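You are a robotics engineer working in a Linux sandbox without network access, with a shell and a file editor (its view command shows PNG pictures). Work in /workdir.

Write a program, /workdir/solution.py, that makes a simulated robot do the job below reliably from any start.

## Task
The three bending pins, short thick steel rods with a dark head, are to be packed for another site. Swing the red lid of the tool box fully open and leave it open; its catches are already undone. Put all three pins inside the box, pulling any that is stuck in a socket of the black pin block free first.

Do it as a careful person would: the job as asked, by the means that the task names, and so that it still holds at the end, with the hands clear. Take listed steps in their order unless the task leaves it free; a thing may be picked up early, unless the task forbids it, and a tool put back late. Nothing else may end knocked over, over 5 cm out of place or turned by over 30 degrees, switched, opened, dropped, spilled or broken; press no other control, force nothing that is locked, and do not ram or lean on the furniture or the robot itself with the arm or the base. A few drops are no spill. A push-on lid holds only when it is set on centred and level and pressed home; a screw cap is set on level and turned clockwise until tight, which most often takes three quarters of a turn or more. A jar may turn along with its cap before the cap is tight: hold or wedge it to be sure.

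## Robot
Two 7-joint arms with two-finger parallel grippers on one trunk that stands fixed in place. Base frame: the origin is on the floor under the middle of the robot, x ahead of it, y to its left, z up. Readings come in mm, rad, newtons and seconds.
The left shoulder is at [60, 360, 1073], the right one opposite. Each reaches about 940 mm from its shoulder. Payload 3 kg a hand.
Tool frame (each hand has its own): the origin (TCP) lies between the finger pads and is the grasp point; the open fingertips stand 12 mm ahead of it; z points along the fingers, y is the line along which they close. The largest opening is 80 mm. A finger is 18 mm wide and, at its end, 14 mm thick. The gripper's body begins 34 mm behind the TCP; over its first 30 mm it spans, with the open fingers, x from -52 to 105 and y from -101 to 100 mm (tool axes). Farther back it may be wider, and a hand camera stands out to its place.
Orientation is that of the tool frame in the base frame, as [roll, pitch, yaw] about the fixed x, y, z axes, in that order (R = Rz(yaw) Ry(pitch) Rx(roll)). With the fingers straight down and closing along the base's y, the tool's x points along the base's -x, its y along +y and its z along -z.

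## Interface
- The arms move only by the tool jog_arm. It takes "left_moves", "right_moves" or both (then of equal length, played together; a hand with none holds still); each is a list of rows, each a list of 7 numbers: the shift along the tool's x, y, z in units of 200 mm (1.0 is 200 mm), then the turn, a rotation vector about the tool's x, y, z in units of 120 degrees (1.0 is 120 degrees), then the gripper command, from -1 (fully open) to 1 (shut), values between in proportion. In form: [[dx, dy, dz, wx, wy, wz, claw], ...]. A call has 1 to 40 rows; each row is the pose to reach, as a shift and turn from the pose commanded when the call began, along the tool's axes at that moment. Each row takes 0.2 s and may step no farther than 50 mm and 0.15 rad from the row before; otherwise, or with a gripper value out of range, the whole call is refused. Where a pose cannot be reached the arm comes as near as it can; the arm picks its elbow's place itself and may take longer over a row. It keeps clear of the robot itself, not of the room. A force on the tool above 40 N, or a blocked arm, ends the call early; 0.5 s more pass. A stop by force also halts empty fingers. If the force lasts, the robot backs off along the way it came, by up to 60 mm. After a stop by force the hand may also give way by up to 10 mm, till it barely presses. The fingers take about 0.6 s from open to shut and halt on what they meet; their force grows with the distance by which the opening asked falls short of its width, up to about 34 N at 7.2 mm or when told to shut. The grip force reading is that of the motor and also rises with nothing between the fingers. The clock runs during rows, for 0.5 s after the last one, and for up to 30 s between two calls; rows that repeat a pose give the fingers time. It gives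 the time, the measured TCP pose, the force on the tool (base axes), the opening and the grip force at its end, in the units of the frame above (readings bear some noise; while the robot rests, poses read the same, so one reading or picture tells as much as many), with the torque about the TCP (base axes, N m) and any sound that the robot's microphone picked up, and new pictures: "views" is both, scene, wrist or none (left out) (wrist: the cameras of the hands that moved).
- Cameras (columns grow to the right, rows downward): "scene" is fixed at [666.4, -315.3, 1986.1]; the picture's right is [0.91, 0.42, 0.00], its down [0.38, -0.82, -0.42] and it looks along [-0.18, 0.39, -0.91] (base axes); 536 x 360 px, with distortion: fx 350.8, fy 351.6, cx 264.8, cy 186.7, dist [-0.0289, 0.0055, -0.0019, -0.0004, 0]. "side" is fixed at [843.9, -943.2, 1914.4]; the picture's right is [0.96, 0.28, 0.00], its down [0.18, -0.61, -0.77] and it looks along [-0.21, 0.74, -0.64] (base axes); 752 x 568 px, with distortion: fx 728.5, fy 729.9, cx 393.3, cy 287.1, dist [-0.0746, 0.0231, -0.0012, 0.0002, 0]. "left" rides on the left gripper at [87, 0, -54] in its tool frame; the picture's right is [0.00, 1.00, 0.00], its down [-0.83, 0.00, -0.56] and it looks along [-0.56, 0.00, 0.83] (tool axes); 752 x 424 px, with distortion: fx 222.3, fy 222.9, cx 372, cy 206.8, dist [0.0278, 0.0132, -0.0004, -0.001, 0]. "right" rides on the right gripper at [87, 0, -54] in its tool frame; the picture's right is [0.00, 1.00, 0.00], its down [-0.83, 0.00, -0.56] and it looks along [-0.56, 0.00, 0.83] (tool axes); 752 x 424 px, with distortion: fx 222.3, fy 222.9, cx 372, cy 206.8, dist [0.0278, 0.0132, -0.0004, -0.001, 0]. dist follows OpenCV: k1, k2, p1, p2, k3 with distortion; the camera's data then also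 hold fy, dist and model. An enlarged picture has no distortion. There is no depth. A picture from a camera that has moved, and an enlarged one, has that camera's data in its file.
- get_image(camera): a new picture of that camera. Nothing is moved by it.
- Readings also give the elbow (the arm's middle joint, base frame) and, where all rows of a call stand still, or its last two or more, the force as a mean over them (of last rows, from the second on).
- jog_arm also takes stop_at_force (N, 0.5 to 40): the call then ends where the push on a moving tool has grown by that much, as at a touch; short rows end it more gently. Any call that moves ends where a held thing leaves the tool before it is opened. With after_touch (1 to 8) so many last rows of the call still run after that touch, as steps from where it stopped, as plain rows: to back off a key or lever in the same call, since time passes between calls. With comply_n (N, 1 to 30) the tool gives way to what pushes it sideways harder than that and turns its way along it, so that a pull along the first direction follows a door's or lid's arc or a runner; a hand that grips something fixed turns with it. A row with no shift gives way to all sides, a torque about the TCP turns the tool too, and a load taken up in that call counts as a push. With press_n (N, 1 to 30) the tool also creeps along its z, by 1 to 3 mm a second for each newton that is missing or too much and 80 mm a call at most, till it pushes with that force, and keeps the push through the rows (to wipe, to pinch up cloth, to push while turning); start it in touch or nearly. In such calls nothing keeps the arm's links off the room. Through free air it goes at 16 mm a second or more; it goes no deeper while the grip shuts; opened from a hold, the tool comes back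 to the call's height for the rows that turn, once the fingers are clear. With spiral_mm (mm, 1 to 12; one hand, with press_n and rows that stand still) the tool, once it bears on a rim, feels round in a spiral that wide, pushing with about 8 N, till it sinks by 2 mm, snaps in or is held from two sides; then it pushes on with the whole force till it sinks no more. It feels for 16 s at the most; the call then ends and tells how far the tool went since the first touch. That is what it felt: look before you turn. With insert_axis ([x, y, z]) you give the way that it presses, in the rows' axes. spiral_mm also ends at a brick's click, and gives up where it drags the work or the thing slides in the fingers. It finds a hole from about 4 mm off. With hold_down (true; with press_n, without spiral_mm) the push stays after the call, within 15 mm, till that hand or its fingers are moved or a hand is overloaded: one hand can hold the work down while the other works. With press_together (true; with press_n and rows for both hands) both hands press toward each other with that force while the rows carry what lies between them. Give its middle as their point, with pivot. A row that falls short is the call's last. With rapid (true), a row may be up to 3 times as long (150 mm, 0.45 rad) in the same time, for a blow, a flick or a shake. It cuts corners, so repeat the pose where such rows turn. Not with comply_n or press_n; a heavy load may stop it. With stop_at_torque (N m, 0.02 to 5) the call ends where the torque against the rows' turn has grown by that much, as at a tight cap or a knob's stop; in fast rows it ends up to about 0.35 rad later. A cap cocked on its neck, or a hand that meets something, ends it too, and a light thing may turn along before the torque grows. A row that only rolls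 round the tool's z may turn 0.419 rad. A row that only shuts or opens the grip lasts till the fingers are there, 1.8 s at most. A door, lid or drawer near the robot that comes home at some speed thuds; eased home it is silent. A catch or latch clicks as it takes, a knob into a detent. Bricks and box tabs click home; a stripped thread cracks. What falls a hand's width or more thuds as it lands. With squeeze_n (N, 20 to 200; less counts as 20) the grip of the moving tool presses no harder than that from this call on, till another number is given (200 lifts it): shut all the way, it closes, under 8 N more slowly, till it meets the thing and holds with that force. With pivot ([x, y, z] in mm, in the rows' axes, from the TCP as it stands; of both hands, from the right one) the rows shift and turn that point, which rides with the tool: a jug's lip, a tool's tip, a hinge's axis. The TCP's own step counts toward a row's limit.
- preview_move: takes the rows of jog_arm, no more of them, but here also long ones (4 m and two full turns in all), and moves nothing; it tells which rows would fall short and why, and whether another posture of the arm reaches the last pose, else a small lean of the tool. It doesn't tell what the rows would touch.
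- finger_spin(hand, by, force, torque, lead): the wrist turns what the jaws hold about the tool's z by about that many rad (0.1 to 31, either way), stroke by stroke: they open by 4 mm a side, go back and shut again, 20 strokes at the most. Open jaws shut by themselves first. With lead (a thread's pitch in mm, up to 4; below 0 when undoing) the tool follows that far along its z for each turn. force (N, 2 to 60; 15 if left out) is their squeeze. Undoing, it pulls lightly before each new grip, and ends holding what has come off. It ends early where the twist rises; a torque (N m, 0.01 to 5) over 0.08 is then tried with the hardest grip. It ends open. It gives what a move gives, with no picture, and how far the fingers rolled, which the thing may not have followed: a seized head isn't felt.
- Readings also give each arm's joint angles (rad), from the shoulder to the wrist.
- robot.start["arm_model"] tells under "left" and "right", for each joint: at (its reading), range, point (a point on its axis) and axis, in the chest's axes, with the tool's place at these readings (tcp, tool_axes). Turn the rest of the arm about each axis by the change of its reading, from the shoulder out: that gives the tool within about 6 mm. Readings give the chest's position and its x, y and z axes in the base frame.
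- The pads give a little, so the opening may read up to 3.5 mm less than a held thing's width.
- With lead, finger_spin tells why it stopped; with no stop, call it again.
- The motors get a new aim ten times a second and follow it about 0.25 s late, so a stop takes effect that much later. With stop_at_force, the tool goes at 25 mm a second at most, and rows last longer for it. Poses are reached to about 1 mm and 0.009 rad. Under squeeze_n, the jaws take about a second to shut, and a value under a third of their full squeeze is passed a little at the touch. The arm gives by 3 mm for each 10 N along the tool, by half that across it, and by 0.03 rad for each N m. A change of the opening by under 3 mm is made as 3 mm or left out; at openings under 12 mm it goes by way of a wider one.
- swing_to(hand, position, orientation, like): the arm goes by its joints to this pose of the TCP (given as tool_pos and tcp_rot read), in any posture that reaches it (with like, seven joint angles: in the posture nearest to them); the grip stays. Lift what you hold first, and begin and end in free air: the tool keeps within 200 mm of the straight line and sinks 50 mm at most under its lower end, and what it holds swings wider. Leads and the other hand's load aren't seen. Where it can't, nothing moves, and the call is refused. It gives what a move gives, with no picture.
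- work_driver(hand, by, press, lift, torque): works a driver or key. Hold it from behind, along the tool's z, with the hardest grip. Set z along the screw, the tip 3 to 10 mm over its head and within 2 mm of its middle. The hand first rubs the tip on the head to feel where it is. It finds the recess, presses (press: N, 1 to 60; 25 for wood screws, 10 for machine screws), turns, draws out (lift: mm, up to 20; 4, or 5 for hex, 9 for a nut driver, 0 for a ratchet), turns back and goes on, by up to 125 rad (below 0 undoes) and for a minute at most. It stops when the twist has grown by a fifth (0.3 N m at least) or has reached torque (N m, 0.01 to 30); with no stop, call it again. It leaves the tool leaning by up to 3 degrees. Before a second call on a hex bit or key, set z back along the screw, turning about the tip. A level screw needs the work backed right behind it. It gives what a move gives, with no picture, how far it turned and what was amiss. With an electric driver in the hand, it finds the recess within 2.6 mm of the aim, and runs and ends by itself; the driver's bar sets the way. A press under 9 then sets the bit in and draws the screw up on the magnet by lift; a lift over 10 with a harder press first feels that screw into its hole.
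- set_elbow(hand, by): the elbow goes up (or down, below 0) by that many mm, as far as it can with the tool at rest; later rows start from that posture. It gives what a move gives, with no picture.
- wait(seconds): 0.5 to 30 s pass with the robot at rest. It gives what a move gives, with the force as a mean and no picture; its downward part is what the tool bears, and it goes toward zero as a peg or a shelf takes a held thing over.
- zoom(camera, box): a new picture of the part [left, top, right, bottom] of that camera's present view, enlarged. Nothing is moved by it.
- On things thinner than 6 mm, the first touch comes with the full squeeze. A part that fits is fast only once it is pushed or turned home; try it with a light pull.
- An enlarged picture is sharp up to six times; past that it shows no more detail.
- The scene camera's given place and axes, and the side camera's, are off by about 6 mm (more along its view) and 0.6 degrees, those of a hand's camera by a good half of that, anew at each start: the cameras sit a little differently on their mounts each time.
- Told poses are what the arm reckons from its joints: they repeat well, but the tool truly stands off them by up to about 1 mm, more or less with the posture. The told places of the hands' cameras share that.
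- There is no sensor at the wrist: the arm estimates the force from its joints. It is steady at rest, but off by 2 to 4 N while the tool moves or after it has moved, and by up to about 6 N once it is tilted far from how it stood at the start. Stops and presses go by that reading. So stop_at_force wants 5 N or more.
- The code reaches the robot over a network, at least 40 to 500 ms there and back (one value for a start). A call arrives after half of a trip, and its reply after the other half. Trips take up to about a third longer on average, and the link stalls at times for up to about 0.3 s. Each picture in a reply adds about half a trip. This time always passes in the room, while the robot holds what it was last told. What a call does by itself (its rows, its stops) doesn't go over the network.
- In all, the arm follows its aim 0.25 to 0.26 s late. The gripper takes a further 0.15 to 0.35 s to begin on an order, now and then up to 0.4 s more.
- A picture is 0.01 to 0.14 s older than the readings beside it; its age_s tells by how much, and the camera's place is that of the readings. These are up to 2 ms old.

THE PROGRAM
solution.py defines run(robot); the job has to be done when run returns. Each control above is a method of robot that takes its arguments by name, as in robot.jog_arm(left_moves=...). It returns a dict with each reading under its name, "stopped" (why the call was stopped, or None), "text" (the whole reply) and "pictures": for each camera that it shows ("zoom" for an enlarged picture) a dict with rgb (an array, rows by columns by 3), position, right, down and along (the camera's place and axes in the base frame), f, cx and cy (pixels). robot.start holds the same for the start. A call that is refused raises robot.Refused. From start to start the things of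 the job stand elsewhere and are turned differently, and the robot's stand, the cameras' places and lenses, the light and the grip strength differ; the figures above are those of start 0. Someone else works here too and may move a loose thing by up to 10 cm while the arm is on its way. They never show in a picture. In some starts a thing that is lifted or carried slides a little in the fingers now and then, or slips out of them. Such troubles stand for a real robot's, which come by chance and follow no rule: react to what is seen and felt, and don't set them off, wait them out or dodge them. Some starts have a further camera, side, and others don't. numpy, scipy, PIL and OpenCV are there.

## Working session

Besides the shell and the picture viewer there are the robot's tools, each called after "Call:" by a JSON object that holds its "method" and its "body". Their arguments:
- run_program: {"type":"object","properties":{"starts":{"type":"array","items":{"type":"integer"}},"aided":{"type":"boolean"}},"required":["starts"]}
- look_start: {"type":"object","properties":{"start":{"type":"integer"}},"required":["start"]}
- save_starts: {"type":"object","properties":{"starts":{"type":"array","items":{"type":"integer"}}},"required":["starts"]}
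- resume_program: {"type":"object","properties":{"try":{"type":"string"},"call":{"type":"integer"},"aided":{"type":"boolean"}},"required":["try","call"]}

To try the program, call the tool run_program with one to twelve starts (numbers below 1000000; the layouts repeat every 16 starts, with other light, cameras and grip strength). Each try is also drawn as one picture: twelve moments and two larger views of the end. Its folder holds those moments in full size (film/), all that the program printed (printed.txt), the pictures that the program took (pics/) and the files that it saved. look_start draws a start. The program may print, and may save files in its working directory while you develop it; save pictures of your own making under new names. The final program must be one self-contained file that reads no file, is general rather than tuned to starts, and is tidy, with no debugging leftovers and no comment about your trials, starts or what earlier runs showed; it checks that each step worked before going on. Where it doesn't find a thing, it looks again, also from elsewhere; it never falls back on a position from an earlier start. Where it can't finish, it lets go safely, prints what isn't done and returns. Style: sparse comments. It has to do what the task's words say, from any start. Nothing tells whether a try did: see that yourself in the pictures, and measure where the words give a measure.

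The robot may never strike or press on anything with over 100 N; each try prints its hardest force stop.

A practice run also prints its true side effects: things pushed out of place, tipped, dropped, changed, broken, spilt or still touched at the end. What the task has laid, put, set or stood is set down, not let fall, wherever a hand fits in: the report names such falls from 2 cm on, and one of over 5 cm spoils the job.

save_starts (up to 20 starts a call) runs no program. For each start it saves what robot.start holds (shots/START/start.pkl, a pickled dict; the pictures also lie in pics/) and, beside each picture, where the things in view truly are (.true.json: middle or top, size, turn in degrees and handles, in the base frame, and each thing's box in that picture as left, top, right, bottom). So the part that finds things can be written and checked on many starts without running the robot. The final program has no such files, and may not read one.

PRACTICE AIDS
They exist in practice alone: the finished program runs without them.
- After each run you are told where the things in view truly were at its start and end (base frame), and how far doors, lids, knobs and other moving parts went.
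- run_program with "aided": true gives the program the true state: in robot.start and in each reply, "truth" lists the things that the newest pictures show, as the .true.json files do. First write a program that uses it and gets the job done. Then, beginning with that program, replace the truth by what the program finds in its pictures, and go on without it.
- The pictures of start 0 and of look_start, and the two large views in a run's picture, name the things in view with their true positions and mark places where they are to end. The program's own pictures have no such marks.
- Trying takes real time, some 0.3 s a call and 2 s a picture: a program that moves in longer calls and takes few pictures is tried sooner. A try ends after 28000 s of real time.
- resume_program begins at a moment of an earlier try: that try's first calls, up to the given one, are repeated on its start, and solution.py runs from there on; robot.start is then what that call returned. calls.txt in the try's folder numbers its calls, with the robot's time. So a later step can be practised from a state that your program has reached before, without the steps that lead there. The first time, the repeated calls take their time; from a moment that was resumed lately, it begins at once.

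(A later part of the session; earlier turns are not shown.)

```bash
cd /workdir/dev && cat p5_job.py
```

```text
SURVEY = [(620, -330, 180), (600, -60, 180), (640, -200, -90), (480, -200, 180), (560, -520, 180),
          (560, 200, 180), (560, 450, 180)]
TRUNK = solid([-90, 0, 1200], [110, 45, 500])
CLUTTER_HEIGHT = 270.0
BOX_SHIFT = 28.0
FINGER_ROOM = 38.0


class Job:
    def __init__(self, robot):
        self.robot, self.reply = robot, robot.start
        self.rng = np.random.default_rng(1)
        self.arms = [Arm(self, "right"), Arm(self, "left")]
        self.overviews = [arm.view(robot.start) for arm in self.arms]
        self.box = self.block = self.worktop = self.handovers = self.box_home = None
        self.loose, self.packed = [], []
        self.failed_picks, self.failed_lays, self.lost_at = [], [], []
        self.stock_taken = self.searched = self.box_shifted = False
        self.swings = self.relays = self.nudges = 0

    @property
    def bench(self):
        return self.box.origin[2] if self.box else BENCH

    @property
    def holder(self):
        return next((arm for arm in self.arms if arm.grip), None)

    @property
    def pins_missing(self):
        return len(self.loose) + len(self.packed) < PINS

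    def other(self, arm):
        return self.arms[1 - self.arms.index(arm)]

    # Getting about

    def room(self, arm, box=None, without=(), alone=False):
        """Whatever stands behind the job's things counts as a wall."""
        things = [box or self.box, self.block] + [pin for pin in self.loose if pin not in without]
        solids = [part for thing in things if thing for part in thing.solids()]
        farthest = max([650] + [centre[0] + np.abs(axes[0]) @ half for centre, axes, half in solids])
        back = max(farthest + 30, self.block.origin[0] + 120) if self.block else farthest + 120
        solids += [TRUNK, solid([back + 500, 0, self.bench], [500, 2000, CLUTTER_HEIGHT]),
                   solid([back + 540, 0, 1200], [500, 2000, 1000])]
        other = self.other(arm)
        centres, radii = other.chain.spheres(other.posture[None], other.chain.hand_spheres(80)[0])
        return Room(self.bench, solids, (centres[0] + Z * 5000 * alone, radii), self.worktop)

    def hazard(self, places):
        """An empty hand keeps high over the clutter; a pin is carried low and over bare wood."""
        height = places[:, 2] - self.bench
        if not self.holder:
            return 1 + 3 * ramp(height, 260, 120)
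        x, y, _ = self.box.local(places).T
        over_lid = ramp(np.maximum(np.abs(x + 170) - 70, np.abs(y) - BOX_HALF[1]), 50, 0)
        off_bench = ramp(self.worktop.margin(places), 110, 10) * ~self.box.covers(places)
        by_clutter = ramp(self.worktop.clearance(places - Z * height[:, None]), 140, 40)
        return 1 + (height / 150) ** 2 + 3 * over_lid + 4 * by_clutter + 20 * off_bench

    def plans(self, arm, options, rooms, opening, **how):
        if not options:
            return []
        return best_plans(arm.chain, options, rooms, arm.chain.hand_spheres(opening), self.rng, arm.posture, **how)

    def travel(self, arm, plans):
        """Swings to the first posture of the best plan that has a clear way, and gives that plan."""
        room, grip = self.room(arm), arm.grip
        hand = arm.chain.hand_spheres(arm.opening, grip.load() if grip else ())
        for plan in plans:
            router = Router(arm.chain, hand, room, self.hazard, [arm.posture, plan.postures[0]])
            hops = router.find(self.rng)
            if hops is None:
                continue
            arm.parked = False
            for hop in (router.eased(hops, self.rng) if grip else hops)[1:]:
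                there = arm.swing(hop)
                if grip:
                    self.check_hold(arm)
                if not there:
                    raise Trouble(f"the {arm.side} arm was stopped on its way")
            return plan
        raise Trouble(f"the {arm.side} arm has no clear way")

    def park(self, arm):
        if not arm.parked:
            place = np.array([280.0, -470.0 * arm.chain.mirror, 1380.0])
            options = [(0, [(place, hand_frame(yaw * DEG))], None) for yaw in range(0, 360, 45)]
            self.travel(arm, self.plans(arm, options, self.room(arm), 80))
            arm.parked = True

    def look(self, target, yaws, distance):
        options = look_options(target, yaws, distance)
        arms = sorted(self.arms, key=lambda arm: np.linalg.norm(arm.chain.point[0] - target) + 120 * arm.parked)
        for arm in [self.holder] if self.holder else arms:
            if self.plans(arm, options, self.room(arm, alone=True), 80):
                self.park(self.other(arm))
                self.travel(arm, self.plans(arm, options, self.room(arm), 80))
                if not arm.grip and arm.opening < 75:
                    arm.set_fingers(80)
                return arm.view()
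        raise Trouble("no arm can look there")

    def look_at_box(self, from_behind=False):
        box = self.box
        yaws = [(abs(k) * 0.1, box.yaw + np.pi * from_behind + k * DEG) for k in (0, -25, 25, -50, 50)]
        yaws += [(cost + 12, yaw + np.pi) for cost, yaw in yaws]
        if box.lid:
            return self.look(box.on_body([-20, 0, RIM]), yaws, 360)
        return self.look(box.on_body([20, 0, LID_TOP]), yaws, 280)

    def look_over_bench(self, places):
        """Gives a picture of each place that an arm can look at."""
        for x, y, yaw in places:
            yaws = [(abs(k) * 0.15, (yaw + k) * DEG) for k in (0, -20, 20, -45, 45)]
            try:
                yield self.look(np.array([x, y, self.bench]), yaws, 430)
            except Trouble as trouble:
                print("Skipping a look:", trouble)

    # Finding things

    def place_box(self, box):
        if self.box:
            self.packed = [Pin(box.on_body(self.box.local(pin.top)), box.axes @ self.box.axes.T @ pin.way)
                           for pin in self.packed]
            if np.linalg.norm(box.origin - self.box.origin) > 15:
                self.handovers = None
        self.box = box

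    def find_box(self):
        """Gives a near picture of the box; searches the bench if it is not where it was."""
        self.box = self.box or spot_box(self.overviews, self.bench)
        if self.box and not self.block:
            self.block = spot_block(self.overviews, self.box)
        elsewhere = self.look_over_bench(SURVEY[::-1])
        for _ in SURVEY:
            box = None
            if self.box:
                view = self.look_at_box()
                if box := refind_box(view, self.box):
                    self.place_box(box)
                    return view
                box = spot_box([view], self.bench)
            if not box and (view := next(elsewhere, None)):
                box = spot_box([view], self.bench)
            if box:
                self.place_box(box)
        raise Trouble("the tool box was not found")

    def take_stock(self):
        view = self.find_box()
        if not self.worktop:
            self.overviews.append(view)
        if self.box.lid > LID_UPRIGHT and not self.holder:
            seen = packed_pins([view], self.box)
            if len(seen) < len(self.packed):
                seen = max(seen, packed_pins([self.look_at_box(from_behind=True)], self.box), key=len)
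            self.packed = seen
        self.stock_taken = True

    def find_pins(self):
        views = []
        places = [(*place[:2], yaw) for place in self.lost_at for yaw in (180, -90, 90)]
        for view in self.look_over_bench(places + SURVEY):
            views.append(view)
            if len(views) >= 2:
                self.loose = self.pins_seen(views)
                if sum(self.failures(pin.middle, self.arms) < 2 for pin in self.loose) + len(self.packed) >= PINS:
                    break
        if self.block and self.pins_missing:
            self.find_stray_pins()
        if not self.worktop:
            self.worktop = Worktop(self.overviews + views, self.box, self.loose + [self.block])
        self.lost_at, self.searched = [], True

    def pins_seen(self, views):
        if not self.worktop or not self.block:
            self.block = spot_block(views, self.box) or self.block
        standing = standing_pins(views, self.box, self.block) if self.block else []
        screens = self.box.screens() + [part for pin in standing for part in pin.solids()]
        lying = lying_pins(views, screens, self.block, BENCH_MIDDLE + Z * (self.bench + LYING_HEIGHT), BENCH_HALF)
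        return standing + [pin for pin in lying if not self.block or pin.middle[0] < self.block.origin[0] + 110]

    def find_stray_pins(self):
        views = list(self.look_over_bench([(*self.block.origin[:2], yaw) for yaw in (180, -90, 90)]))
        while len(views) > 1 and self.pins_missing:
            screens = self.box.screens() + [part for pin in self.loose for part in pin.solids()]
            if not (pin := stray_pin(views, screens, self.block)):
                break
            self.loose.append(pin)

    def note_lost_pin(self, place):
        self.lost_at = [place]
        self.stock_taken = self.searched = False

    # The lid

    def lid_plans(self, arm, **how):
        angles = [self.box.lid, *np.linspace(self.box.lid, LID_OPEN, 9), LID_OPEN]
        rooms = [self.room(arm, replace(self.box, lid=angle), **how) for angle in angles]
        return self.plans(arm, lid_options(self.box), rooms, 80, with_fingers=False, tries=24)

    def open_lid(self):
        arm = max(self.arms, key=lambda one: best_score(self.lid_plans(one, alone=True)))
        self.park(self.other(arm))
        plan = self.travel(arm, self.lid_plans(arm))
        self.stock_taken = False
        if not self.swings:
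            self.box_home = self.box.origin
        try:
            if arm.opening < 78:
                arm.set_fingers(80)
            swing = self.reach_for_tab(arm, plan.note)
            arm.set_fingers(0, squeeze_n=20)
            self.swing_lid(arm, swing)
            self.box = self.box.opened
            self.swings += 1
        finally:
            arm.set_fingers(80)
            arm.jog([backed_off(arm.aim, 40 if self.box.lid == LID_OPEN else 90)])

    def reach_for_tab(self, arm, leans):
        for stops in ([60], [30, 0]):
            if leans[0] > STEEP:  # from more steeply above, the lid hides its tab
                box, share = fit([arm.view()], self.box, 12, turns=())
                if share < 0.35 or np.linalg.norm(box.origin - self.box.origin) > 10:
                    raise Trouble("the tab is not where it was")
                self.box = box
            swing = lid_swing(self.box, *leans, 36)
            if not arm.jog([backed_off(swing[0], distance) for distance in stops], 10, stop_at_force=10):
                raise Trouble("the hand met something on its way to the tab")
        return swing

    def swing_lid(self, arm, swing):
        """If the hand is stopped before the lid stands upright, it eases the lid back."""
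        for first in range(1, len(swing), 7):
            if abs(arm.opening - 2 * TAB_HALF[1]) > 5:
                raise Trouble("the tab is not in the fingers")
            if not arm.jog(swing[first:first + 7], 13, stop_at_force=18):
                reached = np.argmin([np.linalg.norm(place - arm.aim[0]) for place, _ in swing])
                if np.interp(reached, [0, len(swing) - 1], [self.box.lid, LID_OPEN]) > LID_UPRIGHT:
                    return
                arm.jog(swing[reached::-1], 13, stop_at_force=18)
                raise Trouble("the lid did not follow")

    def make_room_for_lid(self):
        """The lid rests on something behind the box, so the box is slid forward a little."""
        options = wall_options(self.box, self.box_home + heading(self.box.yaw) * BOX_SHIFT - self.box.origin)

        def plans(arm, **how):
            return self.plans(arm, options, self.room(arm, **how), APPROACH_OPENING, with_fingers=False)

        arm = max(self.arms, key=lambda one: best_score(plans(one, alone=True)))
        self.park(self.other(arm))
        poses = self.travel(arm, plans(arm)).poses
        arm.set_fingers(APPROACH_OPENING)
        self.stock_taken = False
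        try:
            if not arm.jog(poses[1:2], 10, stop_at_force=10):
                raise Trouble("the hand met something on its way to the box's wall")
            arm.set_fingers(0, squeeze_n=200)
            if not 0.5 < arm.opening < 12:
                raise Trouble("the fingers missed the box's wall")
            self.box_shifted = True
            arm.jog(poses[2:3], 5, stop_at_force=35)
            self.box = self.box.moved((arm.aim[0] - poses[1][0]) * [1, 1, 0], np.zeros(3))
        finally:
            arm.set_fingers(APPROACH_OPENING)
            arm.jog([raised(arm.aim, 60)])

    # The pins

    def check_hold(self, arm):
        if not arm.grip:
            raise Trouble("the pin slipped out of the fingers")

    def failures(self, place, arms, within=20):
        return sum(arm in arms and np.linalg.norm(tried - place) < within for arm, tried in self.failed_picks)

    def pick_plans(self, arm, pin, without=(), **how):
        """Grips with the fingers clear of the clutter come first; after a failure, others get their turn."""
        variety, options = 15 * self.failures(pin.middle, [arm]), []
        for cost, poses, grip in pick_options(pin):
            place, frame = poses[2]
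            gap = self.worktop.clearance(place + np.outer([-1, 1], frame[:, 1]) * (APPROACH_OPENING / 2 + 7)).min()
            options.append((cost + 40 * ramp(gap, 30, 0) + variety * self.rng.random(), poses, grip))
        return self.plans(arm, options, self.room(arm, without=[pin, *without], **how), APPROACH_OPENING)

    def pins_behind_lid(self):
        """Pins that could hardly be taken once the lid is open, and are better moved now."""
        def room(pin, **how):
            plans = (plan for arm in self.arms for plan in self.pick_plans(arm, pin, alone=True, **how))
            return max((plan.gap for plan in plans), default=0)

        return [pin for pin in self.loose if self.relays < PINS and self.failures(pin.middle, self.arms) < 2
                and (later := room(pin, box=self.box.opened, without=self.loose)) < 9 and room(pin) > later + 4]

    def nudge_plans(self, arm, pin, **how):
        """Pushes into the open, for a level pin that has no room for the fingers beside it."""
        room, options = self.room(arm, without=[pin], **how), []
        gap = room.gap_at(pin.middle[None])
        if abs(pin.way[2]) > 0.05 or gap > FINGER_ROOM + 15 * self.failures(pin.middle, self.arms):
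            return []
        for cost, poses, pushed in nudge_options(pin):
            ends = np.array([pushed.top, pushed.at(PIN_LENGTH)])
            track = np.linspace(poses[1][0], ends + Z * 10, 20).reshape(-1, 3)
            new_gap = room.gap_at(np.linspace(pushed.middle, pushed.middle + Z * 200, 5))
            if new_gap > gap + 15 and room.gap_at(track) > 5 and self.worktop.margin(ends).min() > 35:
                options.append((cost - 0.4 * min(new_gap, 90), poses, pushed))
        return self.plans(arm, options, room, 0, tries=6)

    def box_plans(self, arm, grip, **how):
        options = box_options(self.box, grip, self.packed + self.failed_lays, arm.chain.point[0])
        return self.plans(arm, options, self.room(arm, **how), RELEASE_OPENING, tries=8)

    def free_spots(self, pins):
        """Bare wood in front of the block and not far past it, away from the box and from these pins."""
        taken = self.box.screens() + [part for thing in pins + [self.block] if thing for part in thing.solids()]
        spots = self.worktop.spots[distance_to(self.worktop.spots + Z * 20, taken) > 75]
        if not self.block:
            return spots
        block, box = self.block.origin, self.box.origin
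        near = np.linalg.norm(spots - box, axis=1) < np.linalg.norm(block - box) + 150
        return spots[near & (spots[:, 0] < block[0] - 40)]

    def rate_handovers(self):
        """How well the arm that best reaches into the box could take a pin at each spot and yaw."""
        how = dict(box=self.box.opened, without=self.loose, alone=True)
        packer = max(self.arms, key=lambda arm: best_score(self.box_plans(arm, LEVEL_GRIP, **how)))
        options = []
        for spot, yaw in product(self.free_spots([]), YAWS):
            pin = bench_option(0, spot, yaw * DEG, LEVEL_GRIP)[2]
            for pitch in PITCHES:
                cost, poses, _ = lying_option(pin, False, pitch, 0, LEVEL_GRIP.reach)
                options.append((cost, poses[:3], (*spot[:2], yaw % 180)))
        plans = self.plans(packer, options, self.room(packer, **how), APPROACH_OPENING, tries=4, keep=None)
        return {plan.note: plan.score for plan in plans[::-1]}

    def relay_plans(self, arm, grip, without):
        """Places on the bench from which the pin can be taken to the box."""
        self.handovers = self.handovers or self.rate_handovers()
        others = [pin for pin in self.loose + self.failed_lays if pin not in without]
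        options = []
        for spot in self.free_spots(others):
            cost = (8 * ramp(self.worktop.margin(spot), 200, 80) + 12 * self.failures(spot, self.arms, 70)
                    + 8 * ramp(self.worktop.clearance(spot[None])[0], 130, 75))
            options += [bench_option(cost - score, spot, yaw * DEG, grip) for yaw in YAWS
                        if (score := self.handovers.get((*spot[:2], yaw % 180))) is not None]
        return self.plans(arm, options, self.room(arm, without=without, alone=True), RELEASE_OPENING, tries=6)

    def lay_plans(self, arm, grip, without=(), **how):
        """Into the box if there is room to spare, else onto the bench to be gripped anew."""
        lays, anyhow = self.box_plans(arm, grip, **how), self.relays > 1 or self.failed_lays
        yield from (plan for plan in lays if anyhow or plan.gap > 7 and crowding(plan.note, self.packed) < 5)
        yield from self.relay_plans(arm, grip, without)
        yield from lays

    def choose_pin(self, pins):
        """The arm and the pin that are easiest, best without a hand-over by way of the bench; or None."""
        choices = []
        for arm in self.arms:
            picks = []
            for pin in pins:
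                picks += [(plan.score - 80 * self.failures(pin.middle, [arm]), plan.note, pin)
                          for plan in self.pick_plans(arm, pin, alone=True)[:1]]
            for score, grip, pin in sorted(picks, key=lambda pick: -pick[0]):
                if lay := next(self.lay_plans(arm, grip, [pin], alone=True), None):
                    choices.append((score + 100 * self.box.covers(lay.note.middle), arm, pin))
                    break
        return best_choice(choices)

    def fetch_pin(self):
        nudges = [(plan.score, arm, pin) for arm, pin in product(self.arms, self.loose)
                  for plan in self.nudge_plans(arm, pin, alone=True)]
        if nudges and self.nudges < 3:
            self.nudge(*best_choice(nudges))
        elif self.relays < 3 * PINS and (choice := self.choose_pin(self.loose)):
            self.pick(*choice)
        else:
            raise Trouble("no pin can be taken to the box")

    def nudge(self, arm, pin):
        self.nudges += 1
        self.park(self.other(arm))
        plan = self.travel(arm, self.nudge_plans(arm, pin))
        arm.set_fingers(0, squeeze_n=20)
        self.loose.remove(pin)
        self.lost_at, self.searched = [plan.note.middle], False
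        arm.jog(plan.poses[1:3], 10, stop_at_force=9)
        arm.jog([raised(arm.aim, 60)])

    def pick(self, arm, pin):
        self.park(self.other(arm))
        plans = self.pick_plans(arm, pin)
        self.failed_picks.append((arm, pin.middle))
        plan = self.travel(arm, plans)
        arm.set_fingers(APPROACH_OPENING)
        self.loose.remove(pin)
        poses, self.searched = plan.poses, False
        try:
            for stage in (1, 2):
                poses = self.aim_at_pin(arm, pin, plan)
                if not arm.jog(poses[1:stage + 1], 10, stop_at_force=9) and not arm.is_at(poses[2], 5):
                    raise Trouble("the hand met something on its way to the pin")
            arm.set_fingers(0, squeeze_n=200)
            if not plan.note.fits(arm.opening):
                raise Trouble("the fingers did not close on the pin alone")
            arm.grip = plan.note
            self.pull_free(arm, poses[2:])
        except Trouble:
            arm.grip, self.lost_at = None, [pin.middle]
            arm.set_fingers(APPROACH_OPENING)
            arm.jog([poses[1], poses[0]] if arm.is_at(poses[2], 30) else [poses[0]])
            raise
        self.failed_picks.pop()

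    def aim_at_pin(self, arm, pin, plan):
        """The plan's poses, put right by a picture from close by."""
        seen = refind_pin(arm.view(), pin, self.box, self.block)
        if seen is None or any(np.linalg.norm(seen.middle - other.middle) < 20 for other in self.loose):
            raise Trouble("the pin is not where it was")
        shift, sine = seen.middle - pin.middle, np.cross(pin.way, seen.way)[2] * np.sign(pin.way @ seen.way)
        if np.linalg.norm(np.cross(shift, pin.way)) > 14 or np.linalg.norm(shift) > 25 or abs(sine) > 0.17:
            self.loose.append(seen)
            raise Trouble("the pin has been moved")
        spin = turn(Z, sine)
        return [(seen.middle + spin @ (place - pin.middle), spin @ frame) for place, frame in plan.poses]

    def pull_free(self, arm, poses):
        """Lifts the pin straight up, and twists it to and fro if it sticks."""
        for twist in (0, 10, -10, 15, -15):
            way = [(place, turn(Z, twist * DEG) @ frame) for place, frame in poses[1:]]
            if twist:
                arm.jog([(arm.aim[0] + Z * 4, way[0][1])], 4)
            arm.jog([pose for pose in way if pose[0][2] > arm.aim[0][2]], 6, stop_at_force=34)
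            self.check_hold(arm)
            if arm.is_at(way[-1], 9):
                return
        arm.jog([poses[0]], 6, stop_at_force=15)
        raise Trouble("the pin did not come free")

    def lay(self, arm, plans):
        plan = self.travel(arm, plans)
        in_box = self.box.covers(plan.note.middle)
        if in_box:
            view = arm.view()
            box, share = best_fit([fit([view], self.box, reach) for reach in (12, 110)])
            if share < 0.45 or np.linalg.norm(box.origin - self.box.origin) > 12:
                self.stock_taken = False
                raise Trouble("the box is not where it was")
        try:
            down = arm.jog(plan.poses[1:], 8, stop_at_force=25)
            if arm.grip and not down and not arm.is_at(plan.poses[-1], 16, 0.3):
                self.failed_lays.append(plan.note)
                arm.grip = arm.grip.sagged(arm.aim[1], arm.aim[0][2] - plan.note.top[2] + LYING_HEIGHT)
                raise Trouble("the pin met something on its way down")
            held, arm.grip = arm.grip, None
            arm.set_fingers(RELEASE_OPENING + 4 * (arm.opening > 22))  # also frees a pin caught behind the pads
            if not held:
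                raise Trouble("the pin slipped as it was laid")
        finally:
            arm.jog([raised(arm.aim, plan.poses[0][0][2] - arm.aim[0][2])], 15)
        self.failed_lays, self.relays = [], 0 if in_box else self.relays + 1
        self.check_laid(arm.view(), plan.note, in_box)

    def check_laid(self, view, pin, in_box):
        if not in_box:
            self.loose.append(refind_pin(view, pin, self.box, self.block) or pin)
            return
        near = [seen for seen in packed_pins([view], self.box) if np.linalg.norm(seen.middle - pin.middle) < 30]
        self.packed.append(pin)
        self.stock_taken = bool(near and self.loose)

    # The whole

    def next_step(self):
        """Does what is due; gives False when nothing is left that could be done."""
        if not self.stock_taken:
            self.take_stock()
        elif self.holder:
            self.lay(self.holder, self.lay_plans(self.holder, self.holder.grip))
        elif self.pins_missing and not self.searched:
            self.find_pins()
        elif LID_UPRIGHT < self.box.lid < LID_OPEN and self.swings and not self.box_shifted:
            self.make_room_for_lid()
        elif self.box.lid < (LID_OPEN if self.swings < 2 else LID_UPRIGHT):
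            if choice := self.choose_pin(self.pins_behind_lid()):
                self.pick(*choice)
            else:
                self.open_lid()
        elif self.loose:
            self.fetch_pin()
        else:
            return False
        return True

    def let_go(self, arm):
        options = [bench_option(np.linalg.norm(spot - arm.aim[0]) * 0.05, spot, yaw * DEG, arm.grip)
                   for spot, yaw in product(self.free_spots(self.loose + self.failed_lays), YAWS)]
        self.lay(arm, self.plans(arm, options, self.room(arm), RELEASE_OPENING, tries=4))

    def attempt(self, step, *arguments):
        """Gives the step's result, or None if it ran into trouble."""
        try:
            return step(*arguments)
        except (Trouble, self.robot.Refused) as trouble:
            print("Trouble:", trouble)
            return None

    def do(self):
        setbacks = 0
        for _ in range(70):
            going = self.attempt(self.next_step)
            setbacks += going is None
            if going is False or setbacks >= 16:
                break
        for _ in range(3):
            if self.holder:
                self.attempt(self.let_go, self.holder)
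        for arm in self.arms * 2:
            if not arm.grip:
                self.attempt(self.park, arm)
        self.report()

    def report(self):
        undone = []
        if not self.box or self.box.lid < LID_OPEN:
            undone.append("the lid is not fully open")
        if len(self.packed) < PINS:
            undone.append(f"only {len(self.packed)} of the {PINS} pins are in the box")
        if not all(arm.parked for arm in self.arms):
            undone.append("the hands are not clear")
        print("Not done: " + "; ".join(undone) if undone else "Done: the lid is open and the pins are in the box")


def run(robot):
    Job(robot).do()
```

```bash
cd /workdir/dev && cat p3_arm.py p4b_find.py; cat droop.py logproxy.py
```

```text
class Router:
    """Finds short hops from one posture to another along a clear way of little risk."""

    def __init__(self, chain, hand, room, hazard, ends):
        self.chain, self.hand, self.room, self.hazard, self.ends = chain, hand, room, hazard, np.array(ends)
        self.end_gaps = room.clearance(chain, self.ends, hand)
        self.slack = min(0.05, chain.joint_room(self.ends[:1])[0] - 0.01)

    @staticmethod
    def legs(ways):
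        return (np.abs(np.diff(ways, axis=-2)) * JOINT_WEIGHTS).max(-1)

    def by_risk(self, ways):
        places = self.chain.forward(np.linspace(ways[:, :-1], ways[:, 1:], 6, axis=2).reshape(-1, 7))[0]
        risks = self.hazard(places).reshape(len(ways), -1, 6).mean(2)
        lengths = np.linalg.norm(np.diff(places.reshape(len(ways), -1, 6, 3), axis=2), axis=3).sum(2)
        legs = self.legs(ways)
        return np.argsort((risks * (legs + lengths / 400 + 0.2 * (legs > 0.004))).sum(1))

    def is_clear(self, way, wanted, steps=13):
        postures = np.linspace(way[:-1], way[1:], steps).reshape(-1, 7)
        from_ends = np.abs(postures[:, None] - self.ends).max(2)
        needed = np.minimum(wanted, (self.end_gaps - 1 + 40 * from_ends).min(1))
        return (self.chain.joint_room(postures) > self.slack).all() and \
            (self.room.clearance(self.chain, postures, self.hand) >= needed).all()

    def find(self, rng, n=500):
        """Straight there, or by two raised corners; None if no way is clear."""
        now, goal = self.ends
        share = np.sort(rng.choice([0, 0, 0.25, 0.5, 0.75, 1, 1], (n, 2)), axis=1)
        corners = now + (goal - now) * share.reshape(-1, 1)
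        place, frame = self.chain.forward(corners)
        size = np.repeat(np.linspace(0, 1, n) ** 0.7, 2)[:, None]
        place += rng.uniform([-240, -170, 0], [140, 170, 330], (2 * n, 3)) * size
        place[:, 2] = np.maximum(place[:, 2], np.repeat(self.room.bench + rng.uniform(-300, 480, n), 2))
        corners = self.chain.solve(corners, place, frame, 12)[0].reshape(n, 2, 7)
        corners[0] = self.ends
        ways = np.concatenate([np.tile(now, (n, 1, 1)), corners, np.tile(goal, (n, 1, 1))], axis=1)
        for wanted, way in product((14, 6), ways[self.by_risk(ways)]):
            if self.is_clear(way, wanted, 6):
                hops = np.array([now] + [hop for a, b, leg in zip(way, way[1:], self.legs(way)) if leg > 0.004
                                         for hop in np.linspace(a, b, int(leg / 0.55) + 2)[1:]])
                if len(hops) == 1 or self.is_clear(hops, wanted):
                    return hops
        return None

    def eased(self, hops, rng, n=60):
        """Shifts each hop to where the way is less risky, never into a dip or a tighter spot."""
        for _, k in product(range(5), range(1, len(hops) - 1)):
            neighbours = hops[[k - 1, k + 1]]
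            postures = hops[k] + 0.4 * rng.random((n, 2)) ** 2 @ (neighbours - hops[k])
            place, frame = self.chain.forward(postures)
            place += rng.normal(0, [25, 25, 45], (n, 3))
            place[:, 2] = np.maximum(place[:, 2], self.chain.forward(neighbours)[0][:, 2].min())
            ways = np.tile(hops[k - 1:k + 2], (n + 1, 1, 1))
            ways[1:, 1] = self.chain.solve(postures, place, frame, 4)[0]
            wanted = 25 if self.is_clear(ways[0], 20) else 14
            hops[k] = next(ways[i, 1] for i in self.by_risk(ways)
                           if i == 0 or self.legs(ways[i]).max() < 0.7 and self.is_clear(ways[i], wanted))
        return hops


class Arm:
    """Moves one arm, and knows its latest readings and how it holds a pin."""

    def __init__(self, job, side):
        self.job, self.robot, self.side = job, job.robot, side
        self.chain = Chain(self.robot.start, side)
        self.camera = HandCamera(self.robot.start["pictures"][side])
        self.aim, self.claw = self.pose, -1.0
        self.grip, self.parked = None, False

    def reading(self, name):
        return np.array(self.job.reply[f"{self.side}_{name}"], float)

    @property
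    def pose(self):
        return self.reading("tool_pos"), Rotation.from_euler("xyz", self.reading("tcp_rot")).as_matrix()

    @property
    def posture(self):
        return self.reading("joint angles")

    @property
    def opening(self):
        return float(self.reading("opening"))

    def view(self, reply=None):
        reply = reply or self.robot.get_image(camera=self.side)
        return self.camera.view(reply["pictures"][self.side], self.pose, self.opening)

    def is_at(self, pose, distance, angle=0.08):
        place, frame = self.pose
        return (np.linalg.norm(place - pose[0]) < distance
                and Rotation.from_matrix(frame.T @ pose[1]).magnitude() < angle)

    def arrived(self, reply, pose):
        self.job.reply = reply
        there = not reply["stopped"] and self.is_at(pose, 10)
        self.aim = pose if there else self.pose
        if self.grip and not is_pin_wide(self.opening):
            self.grip = None
            self.job.note_lost_pin(self.pose[0])
        return there

    def jog(self, poses, step=25.0, **options):
        """Goes through the poses in straight lines; tells whether it got to the last one."""
        path, last = [], self.aim
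        for pose in poses:
            angle = Rotation.from_matrix(last[1].T @ pose[1]).magnitude()
            n = int(max(np.linalg.norm(pose[0] - last[0]) / step, angle / min(0.12, step / 100))) + 1
            path += [blend(last, pose, (k + 1) / n) for k in range(n)]
            last = pose
        for first in range(0, len(path), 40):
            part = path[first:first + 40]
            place, frame = self.aim
            rows = [[*((p - place) @ frame / 200).tolist(),
                     *(Rotation.from_matrix(frame.T @ R).as_rotvec() / (120 * DEG)).tolist(), self.claw]
                    for p, R in part]
            if not self.arrived(self.robot.jog_arm(**{f"{self.side}_moves": rows}, **options), part[-1]):
                return False
        return True

    def set_fingers(self, opening, **options):
        self.claw = float(np.clip(1 - opening / 40, -1, 1))
        self.jog([self.aim] * 5, **options)

    def swing(self, posture):
        """Goes by the joints, or else by the same poses in rows; tells whether it got there."""
        poses = list(zip(*self.chain.forward(np.linspace(self.posture, posture, 7)[1:])))
        place, frame = poses[-1]
        try:
            reply = self.robot.swing_to(hand=self.side, position=place.tolist(), like=posture.tolist(),
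                                        orientation=Rotation.from_matrix(frame).as_euler("xyz").tolist())
        except self.robot.Refused:
            return self.jog(poses)
        return self.arrived(reply, poses[-1])
class TopView:
    """What several pictures show of one level, on a grid. Patterns are rows of look, weight and area."""
    STEP = 3.0

    def __init__(self, views, centre, half, screens=(), yaw=0.0):
        x, y = np.meshgrid(*[np.arange(-h, h + 1, self.STEP) for h in half], indexing="ij")
        self.points, self.yaw = centre + np.stack([x, y, 0 * x], -1) @ turn(Z, yaw).T, yaw
        self.views, self.weights, self.layers = views, [], {}
        for view in views:
            seen = view.project(self.points)[1] & (first_hit(view.place, self.points, screens) > 1)
            distance = np.linalg.norm(self.points - view.place, axis=-1)
            self.weights.append(seen * ((view.place[2] - centre[2]) / distance) ** 3 * 400 / distance)
        self.known = sum(self.weights) > 0

    def layer(self, name):
        """The mean look in each cell, and a half where no picture shows it."""
        if name not in self.layers:
            total = sum(view.sample(name, self.points)[0] * w for view, w in zip(self.views, self.weights))
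            self.layers[name] = ((total + 5e-7) / (sum(self.weights) + 1e-6)).astype(np.float32)
        return self.layers[name]

    def search(self, pattern, angles, count, apart):
        """The best places for a pattern: score, point and heading."""
        x, y = np.mgrid[-36:37, -36:37] * self.STEP
        best, bearing = np.full(self.known.shape, -np.inf), np.zeros(self.known.shape)
        for angle in angles:
            along, across = x * np.cos(angle) + y * np.sin(angle), np.abs(y * np.cos(angle) - x * np.sin(angle))
            kernels = {}
            for name, weight, start, end, inner, outer in pattern:
                area = ramp(np.minimum(along - start, end - along), -1.5, 1.5) * (across >= inner) \
                    * ramp(outer - across, -1.5, 1.5)
                kernels[name] = kernels.get(name, 0) + weight * area / area.sum()
            score = sum(cv2.filter2D(self.layer(name) - 0.5, -1, kernel, borderType=cv2.BORDER_CONSTANT)
                        for name, kernel in kernels.items())
            bearing[score > best] = angle
            best = np.maximum(best, score)
        found = []
        for _ in range(count):
            cell = np.unravel_index(best.argmax(), best.shape)
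            found.append((best[cell], self.points[cell], self.yaw + bearing[cell]))
            offset = (self.points - self.points[cell]) @ turn(Z, found[-1][2])
            best[(np.abs(offset[..., :2]) < apart).all(-1)] = -np.inf
        return found


BLOCK_PATTERN = [("dark", 1, -68, 68, 0, 20), ("wood", 0.6, -75, 75, 45, 60),
                 ("wood", 0.2, 88, 104, 0, 25), ("wood", 0.2, -104, -88, 0, 25)]
PIN_PATTERN = [("wood", -1, -40, 54, 0, 6), ("wood", 1, -55, 55, 14, 22), ("wood", 0.3, 64, 74, 0, 8),
               ("dark", 0.8, -55, -44, 0, 8), ("dark", -0.3, -35, 54, 0, 6)]
STEEL_PATTERN = [("steel", 1, -45, 45, 0, 7), ("steel", -1, -45, 45, 16, 24)]
PIN_PROBES = [("dark", 0.3, [-50], [-4, 4]), ("steel", 1, range(-38, 54, 13), [-5, 0, 5]),
              ("steel", -1, range(-38, 54, 22), [-13, 13]), ("steel", -0.3, [-50, 65], [0])]
PACKED_PATTERN = [("light", 1, -46, 46, 0, 7), ("light", -1, -46, 46, 12, 19)]
BENCH_MIDDLE, BENCH_HALF = np.array([650.0, 0.0, 0.0]), (400, 750)
LOW_CLUTTER = 40.0


def mean_look(views, name, points, screens=()):
    """The mean look of the points in each picture that shows most of them."""
    looks = []
    for view in views:
        values, seen = view.sample(name, points)
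        seen &= first_hit(view.place, points, screens) > 1
        if seen.mean() > 0.6:
            looks.append(values[seen].mean())
    return looks


def large_patches(mask, share):
    """The patches of a mask that have at least this share of the largest one's area."""
    labels, _ = ndimage.label(mask)
    areas = np.bincount(labels[mask], minlength=1)
    return mask & (areas[labels] >= share * areas.max())


def best_fit(fits):
    return max(fits, key=lambda item: item[1], default=(None, 0))


def tab_evidence(views, box):
    """Above 0 where the pictures show a tab at this lid's front, below 0 where they show none."""
    x, y = np.meshgrid(np.arange(109, 124, 2.0), [-70, -60, -50, -24, -8, 8, 24, 50, 60, 70])
    points = box.on_lid(np.stack([x, y, 0 * x + TAB[2]], -1))
    total = 0.0
    for view in views:
        red, seen = view.sample("red", points)
        front, _, height = box.local(view.place) - TAB
        if seen.all() and -0.1 * height < front < 2 * height:
            total += (red[3:7].mean(0) - red[np.r_[:3, 7:10]].mean(0)).max() - 0.25
    return total


def facing_right_way(views, box):
    if box.lid:
        return box
    return max(box, box.moved(np.zeros(3), Z * np.pi), key=lambda way: tab_evidence(views, way))


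def spot_box(views, bench):
    """The box, shut or open, from the largest red patch; None if no lid fits it."""
    found = []
    for lid in (0.0, LID_OPEN):
        middle = Box(np.zeros(3), 0.0, lid).on_lid(Z * (LID_TOP - 15))
        top = TopView(views, BENCH_MIDDLE + Z * (bench + middle[2]), BENCH_HALF)
        patch = top.points[large_patches(top.layer("red") > 0.6, 1.0)]
        if len(patch) < 100:
            continue
        centre, (length, width), angle = cv2.minAreaRect(patch[:, :2].astype(np.float32))
        for yaw in (angle + 90 * (length > width) + np.array([0, 180])) * DEG:
            origin = np.array([*centre, bench]) - heading(yaw) * middle[0]
            found.append(fit(views, Box(origin, yaw, lid), 60))
    box, share = best_fit(found)
    if box and len(views) > 1:
        lifted, better = fit(views, box, 50, (X, Y, Z))
        if abs(lifted.origin[2] - bench) > 10 and better > share + 0.15:
            box, share = lifted, better
    return facing_right_way(views, box) if share > 0.45 else None


def raised_lid_angle(view, box):
    def support(angle):
        contrasts, seen = view.contrasts("red", *view.outline(replace(box, lid=angle).on_lid(LID_SHAPE), 10), 2, 1.2)
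        return contrasts.max(1).sum() / max(seen.sum(), 1)

    angle = max(np.arange(85, 111, 2.5) * DEG, key=support)
    return angle if angle < LID_OPEN - 6 * DEG else LID_OPEN


def refind_box(view, guess):
    """The box near where it was, with its lid at any angle; None if the picture doesn't bear that out."""
    box, share = fit([view], guess, 30)
    if share < 0.72:
        angles = [*np.arange(0, 96, 5) * DEG, LID_OPEN]
        others = [fit([view], replace(guess, lid=angle), 12) for angle in angles]
        box, share = best_fit([(box, share), fit([view], guess, 110)] + others)
    if box.lid > LID_UPRIGHT:
        box = replace(box, lid=raised_lid_angle(view, box))
    return facing_right_way([view], box) if share > 0.6 else None


def spot_block(views, box):
    screens = box.screens()
    top = TopView(views, BENCH_MIDDLE + Z * (box.origin[2] + 12), BENCH_HALF, screens)
    found = []
    for score, place, yaw in top.search(BLOCK_PATTERN, np.arange(0, 180, 10) * DEG, 4, 60):
        block, share = fit(views, Block(place - Z * 12, yaw), 20, screens=screens)
        found.append((block, score + 2 * share))
    block, score = best_fit(found)
    return block if score > 1.3 else None


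def is_standing(views, pin, screens):
    """Nearly every picture is dark where the head would be, and most show steel just over the socket."""
    head = mean_look(views, "dark", rod(pin.at(3), pin.at(HEAD_LENGTH - 3), 5), screens)
    shaft = mean_look(views, "dark", rod(pin.at(60), pin.at(72), 4), screens)
    return np.quantile(head or 0, 0.3) > 0.65 and np.median(shaft or 0) < 0.85


def standing_pins(views, box, block):
    pins = [Pin(socket + Z * (BLOCK_PLATE + PIN_LENGTH), -Z) for socket in block.sockets()]
    return [pin for pin in pins if is_standing(views, pin, box.screens())]


def shows_head_and_steel(views, pin, screens):
    shaft, head = rod(pin.at(40), pin.at(PIN_LENGTH - 8), 4), rod(pin.at(3), pin.at(HEAD_LENGTH - 3), 6)
    return max(mean_look(views, "dark", head, screens), default=0) > 0.25 and \
        all(min(mean_look(views, name, shaft, screens), default=0) < limit
            for name, limit in (("red", 0.35), ("dark", 0.8), ("wood", 0.3)))


def lying_pins(views, screens, block, centre, half):
    """Steel rods with a dark end on the wood, the clearest first. Against the block, only one flank shows."""
    found, beside = [], block.solids() if block else []
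    screens = screens + beside
    for score, place, yaw in TopView(views, centre, half, screens).search(
            PIN_PATTERN, np.arange(0, 360, 7.5) * DEG, 10, (70, 16)):
        if score > 0.8:
            pin, share = fit(views, Pin(place - heading(yaw) * PIN_LENGTH / 2, heading(yaw)), 8, screens=screens)
            bonus = 0.67 if 8 < distance_to(pin.middle, beside) < 20 else 0.27
            total = score + share + bonus * shows_head_and_steel(views, pin, screens)
            if total > 1.94:
                found.append((total, pin))
    return distinct([pin for _, pin in sorted(found, key=lambda item: -item[0])])


def settle_pin(views, screens, bench, pose, spread):
    """Tries poses (x, y, z, yaw, dip) round a guess; gives the pin that shows best, and its score."""
    steps = np.random.default_rng(0).normal(0, spread, (1200, 5))
    for scale in (1, 0.7, 0.45, 0.3, 0.15):
        poses = pose + steps * scale
        yaw, dip = poses[:, 3], poses[:, 4] * (np.abs(poses[:, 4]) > 0.1)
        poses[:, 2] = np.maximum(poses[:, 2], bench + LYING_HEIGHT + 54 * np.abs(np.sin(dip)))
        ways = np.column_stack([np.cos(yaw) * np.cos(dip), np.sin(yaw) * np.cos(dip), -np.sin(dip)])
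        axes, scores = np.stack([ways, unit(np.cross(ways, Z))], 1), 0
        for view, (name, weight, along, across) in product(views, PIN_PROBES):
            points = poses[:, None, :3] + np.array(list(product(along, across))) @ axes
            values, seen = view.sample(name, points)
            scores += weight * (values * seen * np.isinf(first_hit(view.place, points, screens))).mean(1)
        best = np.argsort(-scores)[:12]
        pose = poses[best].mean(0)
    way = ways[best[0]]
    return Pin(poses[best[0], :3] - way * PIN_LENGTH / 2, way, stray=True), scores[best[0]] / len(views)


def stray_pin(views, screens, block):
    """A pin that has come to rest against the block or another pin, at any slope; or None."""
    found = []
    for height in (30, 70):
        top = TopView(views, block.origin + [-50, 0, height], (160, 190))
        for view, weight in zip(views, top.weights):
            weight *= np.isinf(first_hit(view.place, top.points, screens))
        for _, place, yaw in top.search(STEEL_PATTERN, np.arange(0, 180, 10) * DEG, 2, 40):
            found += [settle_pin(views, screens, block.origin[2], [*place, yaw + flip, 0], [12, 12, 15, 0.15, 0.4])
                      for flip in (0, np.pi)]
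    pin, score = best_fit(found)
    return pin if score > 0.6 else None


def packed_pins(views, box):
    """Bright streaks on the dark floor of the box."""
    top = TopView(views, box.on_body(Z * (FLOOR + 14)), np.array(BOX_HALF) - WALL - 3, box.solids(), box.yaw)
    top.layers["light"] = np.where(top.known, top.layer("light") - np.median(top.layer("light")) + 0.5, 0.5)
    streaks = top.search(PACKED_PATTERN, np.arange(0, 180, 5) * DEG, PINS, (85, 15))
    return distinct([Pin(place - heading(yaw) * PIN_LENGTH / 2 - Z * 3, heading(yaw))
                     for score, place, yaw in streaks if score > 0.56])


def distinct(pins):
    return [pin for k, pin in enumerate(pins)
            if all(distance_to(pin.middle, other.solids()) > 3 for other in pins[:k])]


@dataclass
class Socketed:
    """A standing pin together with its block, whose long edges steady the fit."""
    pin: Pin
    block: Block

    @property
    def middle(self):
        return self.pin.middle

    @property
    def yaw(self):
        return self.block.yaw

    def moved(self, shift, spin):
        return Socketed(self.pin.moved(shift, spin), self.block.moved(shift, spin))

    def edges(self, view):
        return [*self.pin.edges(view), *self.block.edges(view)]


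def refind_pin(view, pin, box, block):
    """The pin as seen from close by, or None."""
    screens = box.screens()
    if pin.upright:
        found, share = fit([view], Socketed(pin, block), 10, turns=(), screens=screens)
        return found.pin if share > 0.3 and is_standing([view], found.pin, screens) else None
    if pin.stray:
        guess = [*pin.middle, pin.yaw, -np.arcsin(pin.way[2])]
        found, score = settle_pin([view], screens, box.origin[2], guess, [4, 4, 0, 0.06, 0])
        return found if score > 0.45 else None
    near = lying_pins([view], screens, block, pin.middle, (170, 170))
    return min(near, key=lambda other: np.linalg.norm(other.middle - pin.middle), default=None)


class Worktop:
    """The front edge of the bench, its bare spots, and the other things that lie on it."""

    def __init__(self, views, box, things):
        solids = [part for thing in things if thing for part in thing.solids()]
        top = TopView(views, BENCH_MIDDLE + Z * box.origin[2], BENCH_HALF, box.screens() + solids)
        wood = (top.layer("wood") > 0.75) | (distance_to(top.points, solids) < 20)
        wood = large_patches(ndimage.binary_closing(wood, iterations=3), 0.2)
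        self.edge = np.median(top.points[wood.argmax(0), 0, 0][wood.any(0)])
        bare = (ndimage.distance_transform_edt(wood) * top.STEP > 75) & (self.margin(top.points) > 90)
        self.spots = top.points[::10, ::10][bare[::10, ::10]]
        clutter = ~wood & top.known & (self.margin(top.points) > 15) & (distance_to(top.points, box.screens()) > 30)
        self.corner, self.to_clutter = top.points[0, 0], ndimage.distance_transform_edt(~clutter) * top.STEP

    def margin(self, points):
        return points[..., 0] - self.edge

    def clearance(self, points):
        x, y, z = np.moveaxis(points - self.corner, -1, 0)
        beside = ndimage.map_coordinates(self.to_clutter, np.array([x, y]) / TopView.STEP, order=0, mode="nearest")
        return np.hypot(beside, np.maximum(z - LOW_CLUTTER, 0))
_osw=Arm.swing; _olay=Job.lay; _st={}
def _sw(self,posture):
    r=_osw(self,posture)
    if self.grip and self.grip.slope>40*DEG and _st.get('todo') is self.grip and self.pose[1][2,0]>self.robot.rnd.uniform(-0.1,0.3) and self.job.box.covers(self.pose[0]):
        _st['todo']=None; h=self.side
        self.robot.jog_arm(**{h+'_moves':[[0]*6+[1-21.5/40]]*4}); rep=self.robot.jog_arm(**{h+'_moves':[[0]*6+[1]]*6})
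        print('droop at pitch',round(np.degrees(np.arcsin(self.pose[1][2,0]))),rep[h+'_opening'])
        self.arrived(rep,self.aim)
    return r
_op=Job.pick
def _pick(self,arm,pin):
    _op(self,arm,pin); _st['todo']=arm.grip
Arm.swing=_sw; Job.pick=_pick


import pickle as _pk, time as _time, traceback as _tb, sys as _sys
class _Log:
    def __init__(s,robot):
        if len(robot.start.get('pictures') or {})<3:
            print('resumed',[k for k in robot.start if 'arm' in k or 'chest' in k])
            robot.start['pictures']={c:robot.get_image(camera=c)['pictures'][c] for c in('left','right')}
        s._r=robot; s.start=robot.start; s.Refused=robot.Refused; s.log=[('start','',{},s._strip(robot.start),0)]; s.t0=_time.process_time()
        s.drops=0; s.rnd=np.random.default_rng(int(robot.start['pictures']['left']['rgb'].sum()))
    def _strip(s,rep):
        d={k:v for k,v in rep.items() if k!='pictures'}
        d['pictures']={n:{k:v for k,v in p.items() if k!='rgb'} for n,p in (rep.get('pictures') or {}).items()}
        return d
    def __getattr__(s,name):
        f=getattr(s._r,name)
        def g(**kw):
            st=[x.name for x in _tb.extract_stack()[:-1]]; st=st[max([0]+[i for i,n in enumerate(st) if n=='run']):]
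            t=_time.process_time()-s.t0
            try: rep=f(**kw)
            except s.Refused as e:
                s.log.append((name,'/'.join(st[1:]),kw,{'refused':str(e)},t)); s.t0=_time.process_time(); raise
            s.log.append((name,'/'.join(st[1:]),kw,s._strip(rep),t)); s.t0=_time.process_time()
            if CHAOS and name=='swing_to' and 14<rep[kw['hand']+'_opening']<29 and 'lay' in st and s.drops<CHAOS and s.rnd.random()<0.22:
                s.drops+=1; h=kw['hand']; print('chaos drop at',np.round(rep[h+'_tool_pos']))
                s.jog_arm(**{h+'_moves':[[0]*6+[0.1]]*4}); return s.jog_arm(**{h+'_moves':[[0]*6+[1]]*6})
            return rep
        return g
NOTES=[]
CHAOS=0
_run=run
def run(robot):
    r=_Log(robot)
    try: _run(r)
    except Exception: print(_tb.format_exc()[-1500:])
    finally:
        _pk.dump({'log':r.log,'notes':NOTES},open('log.pkl','wb'))
```

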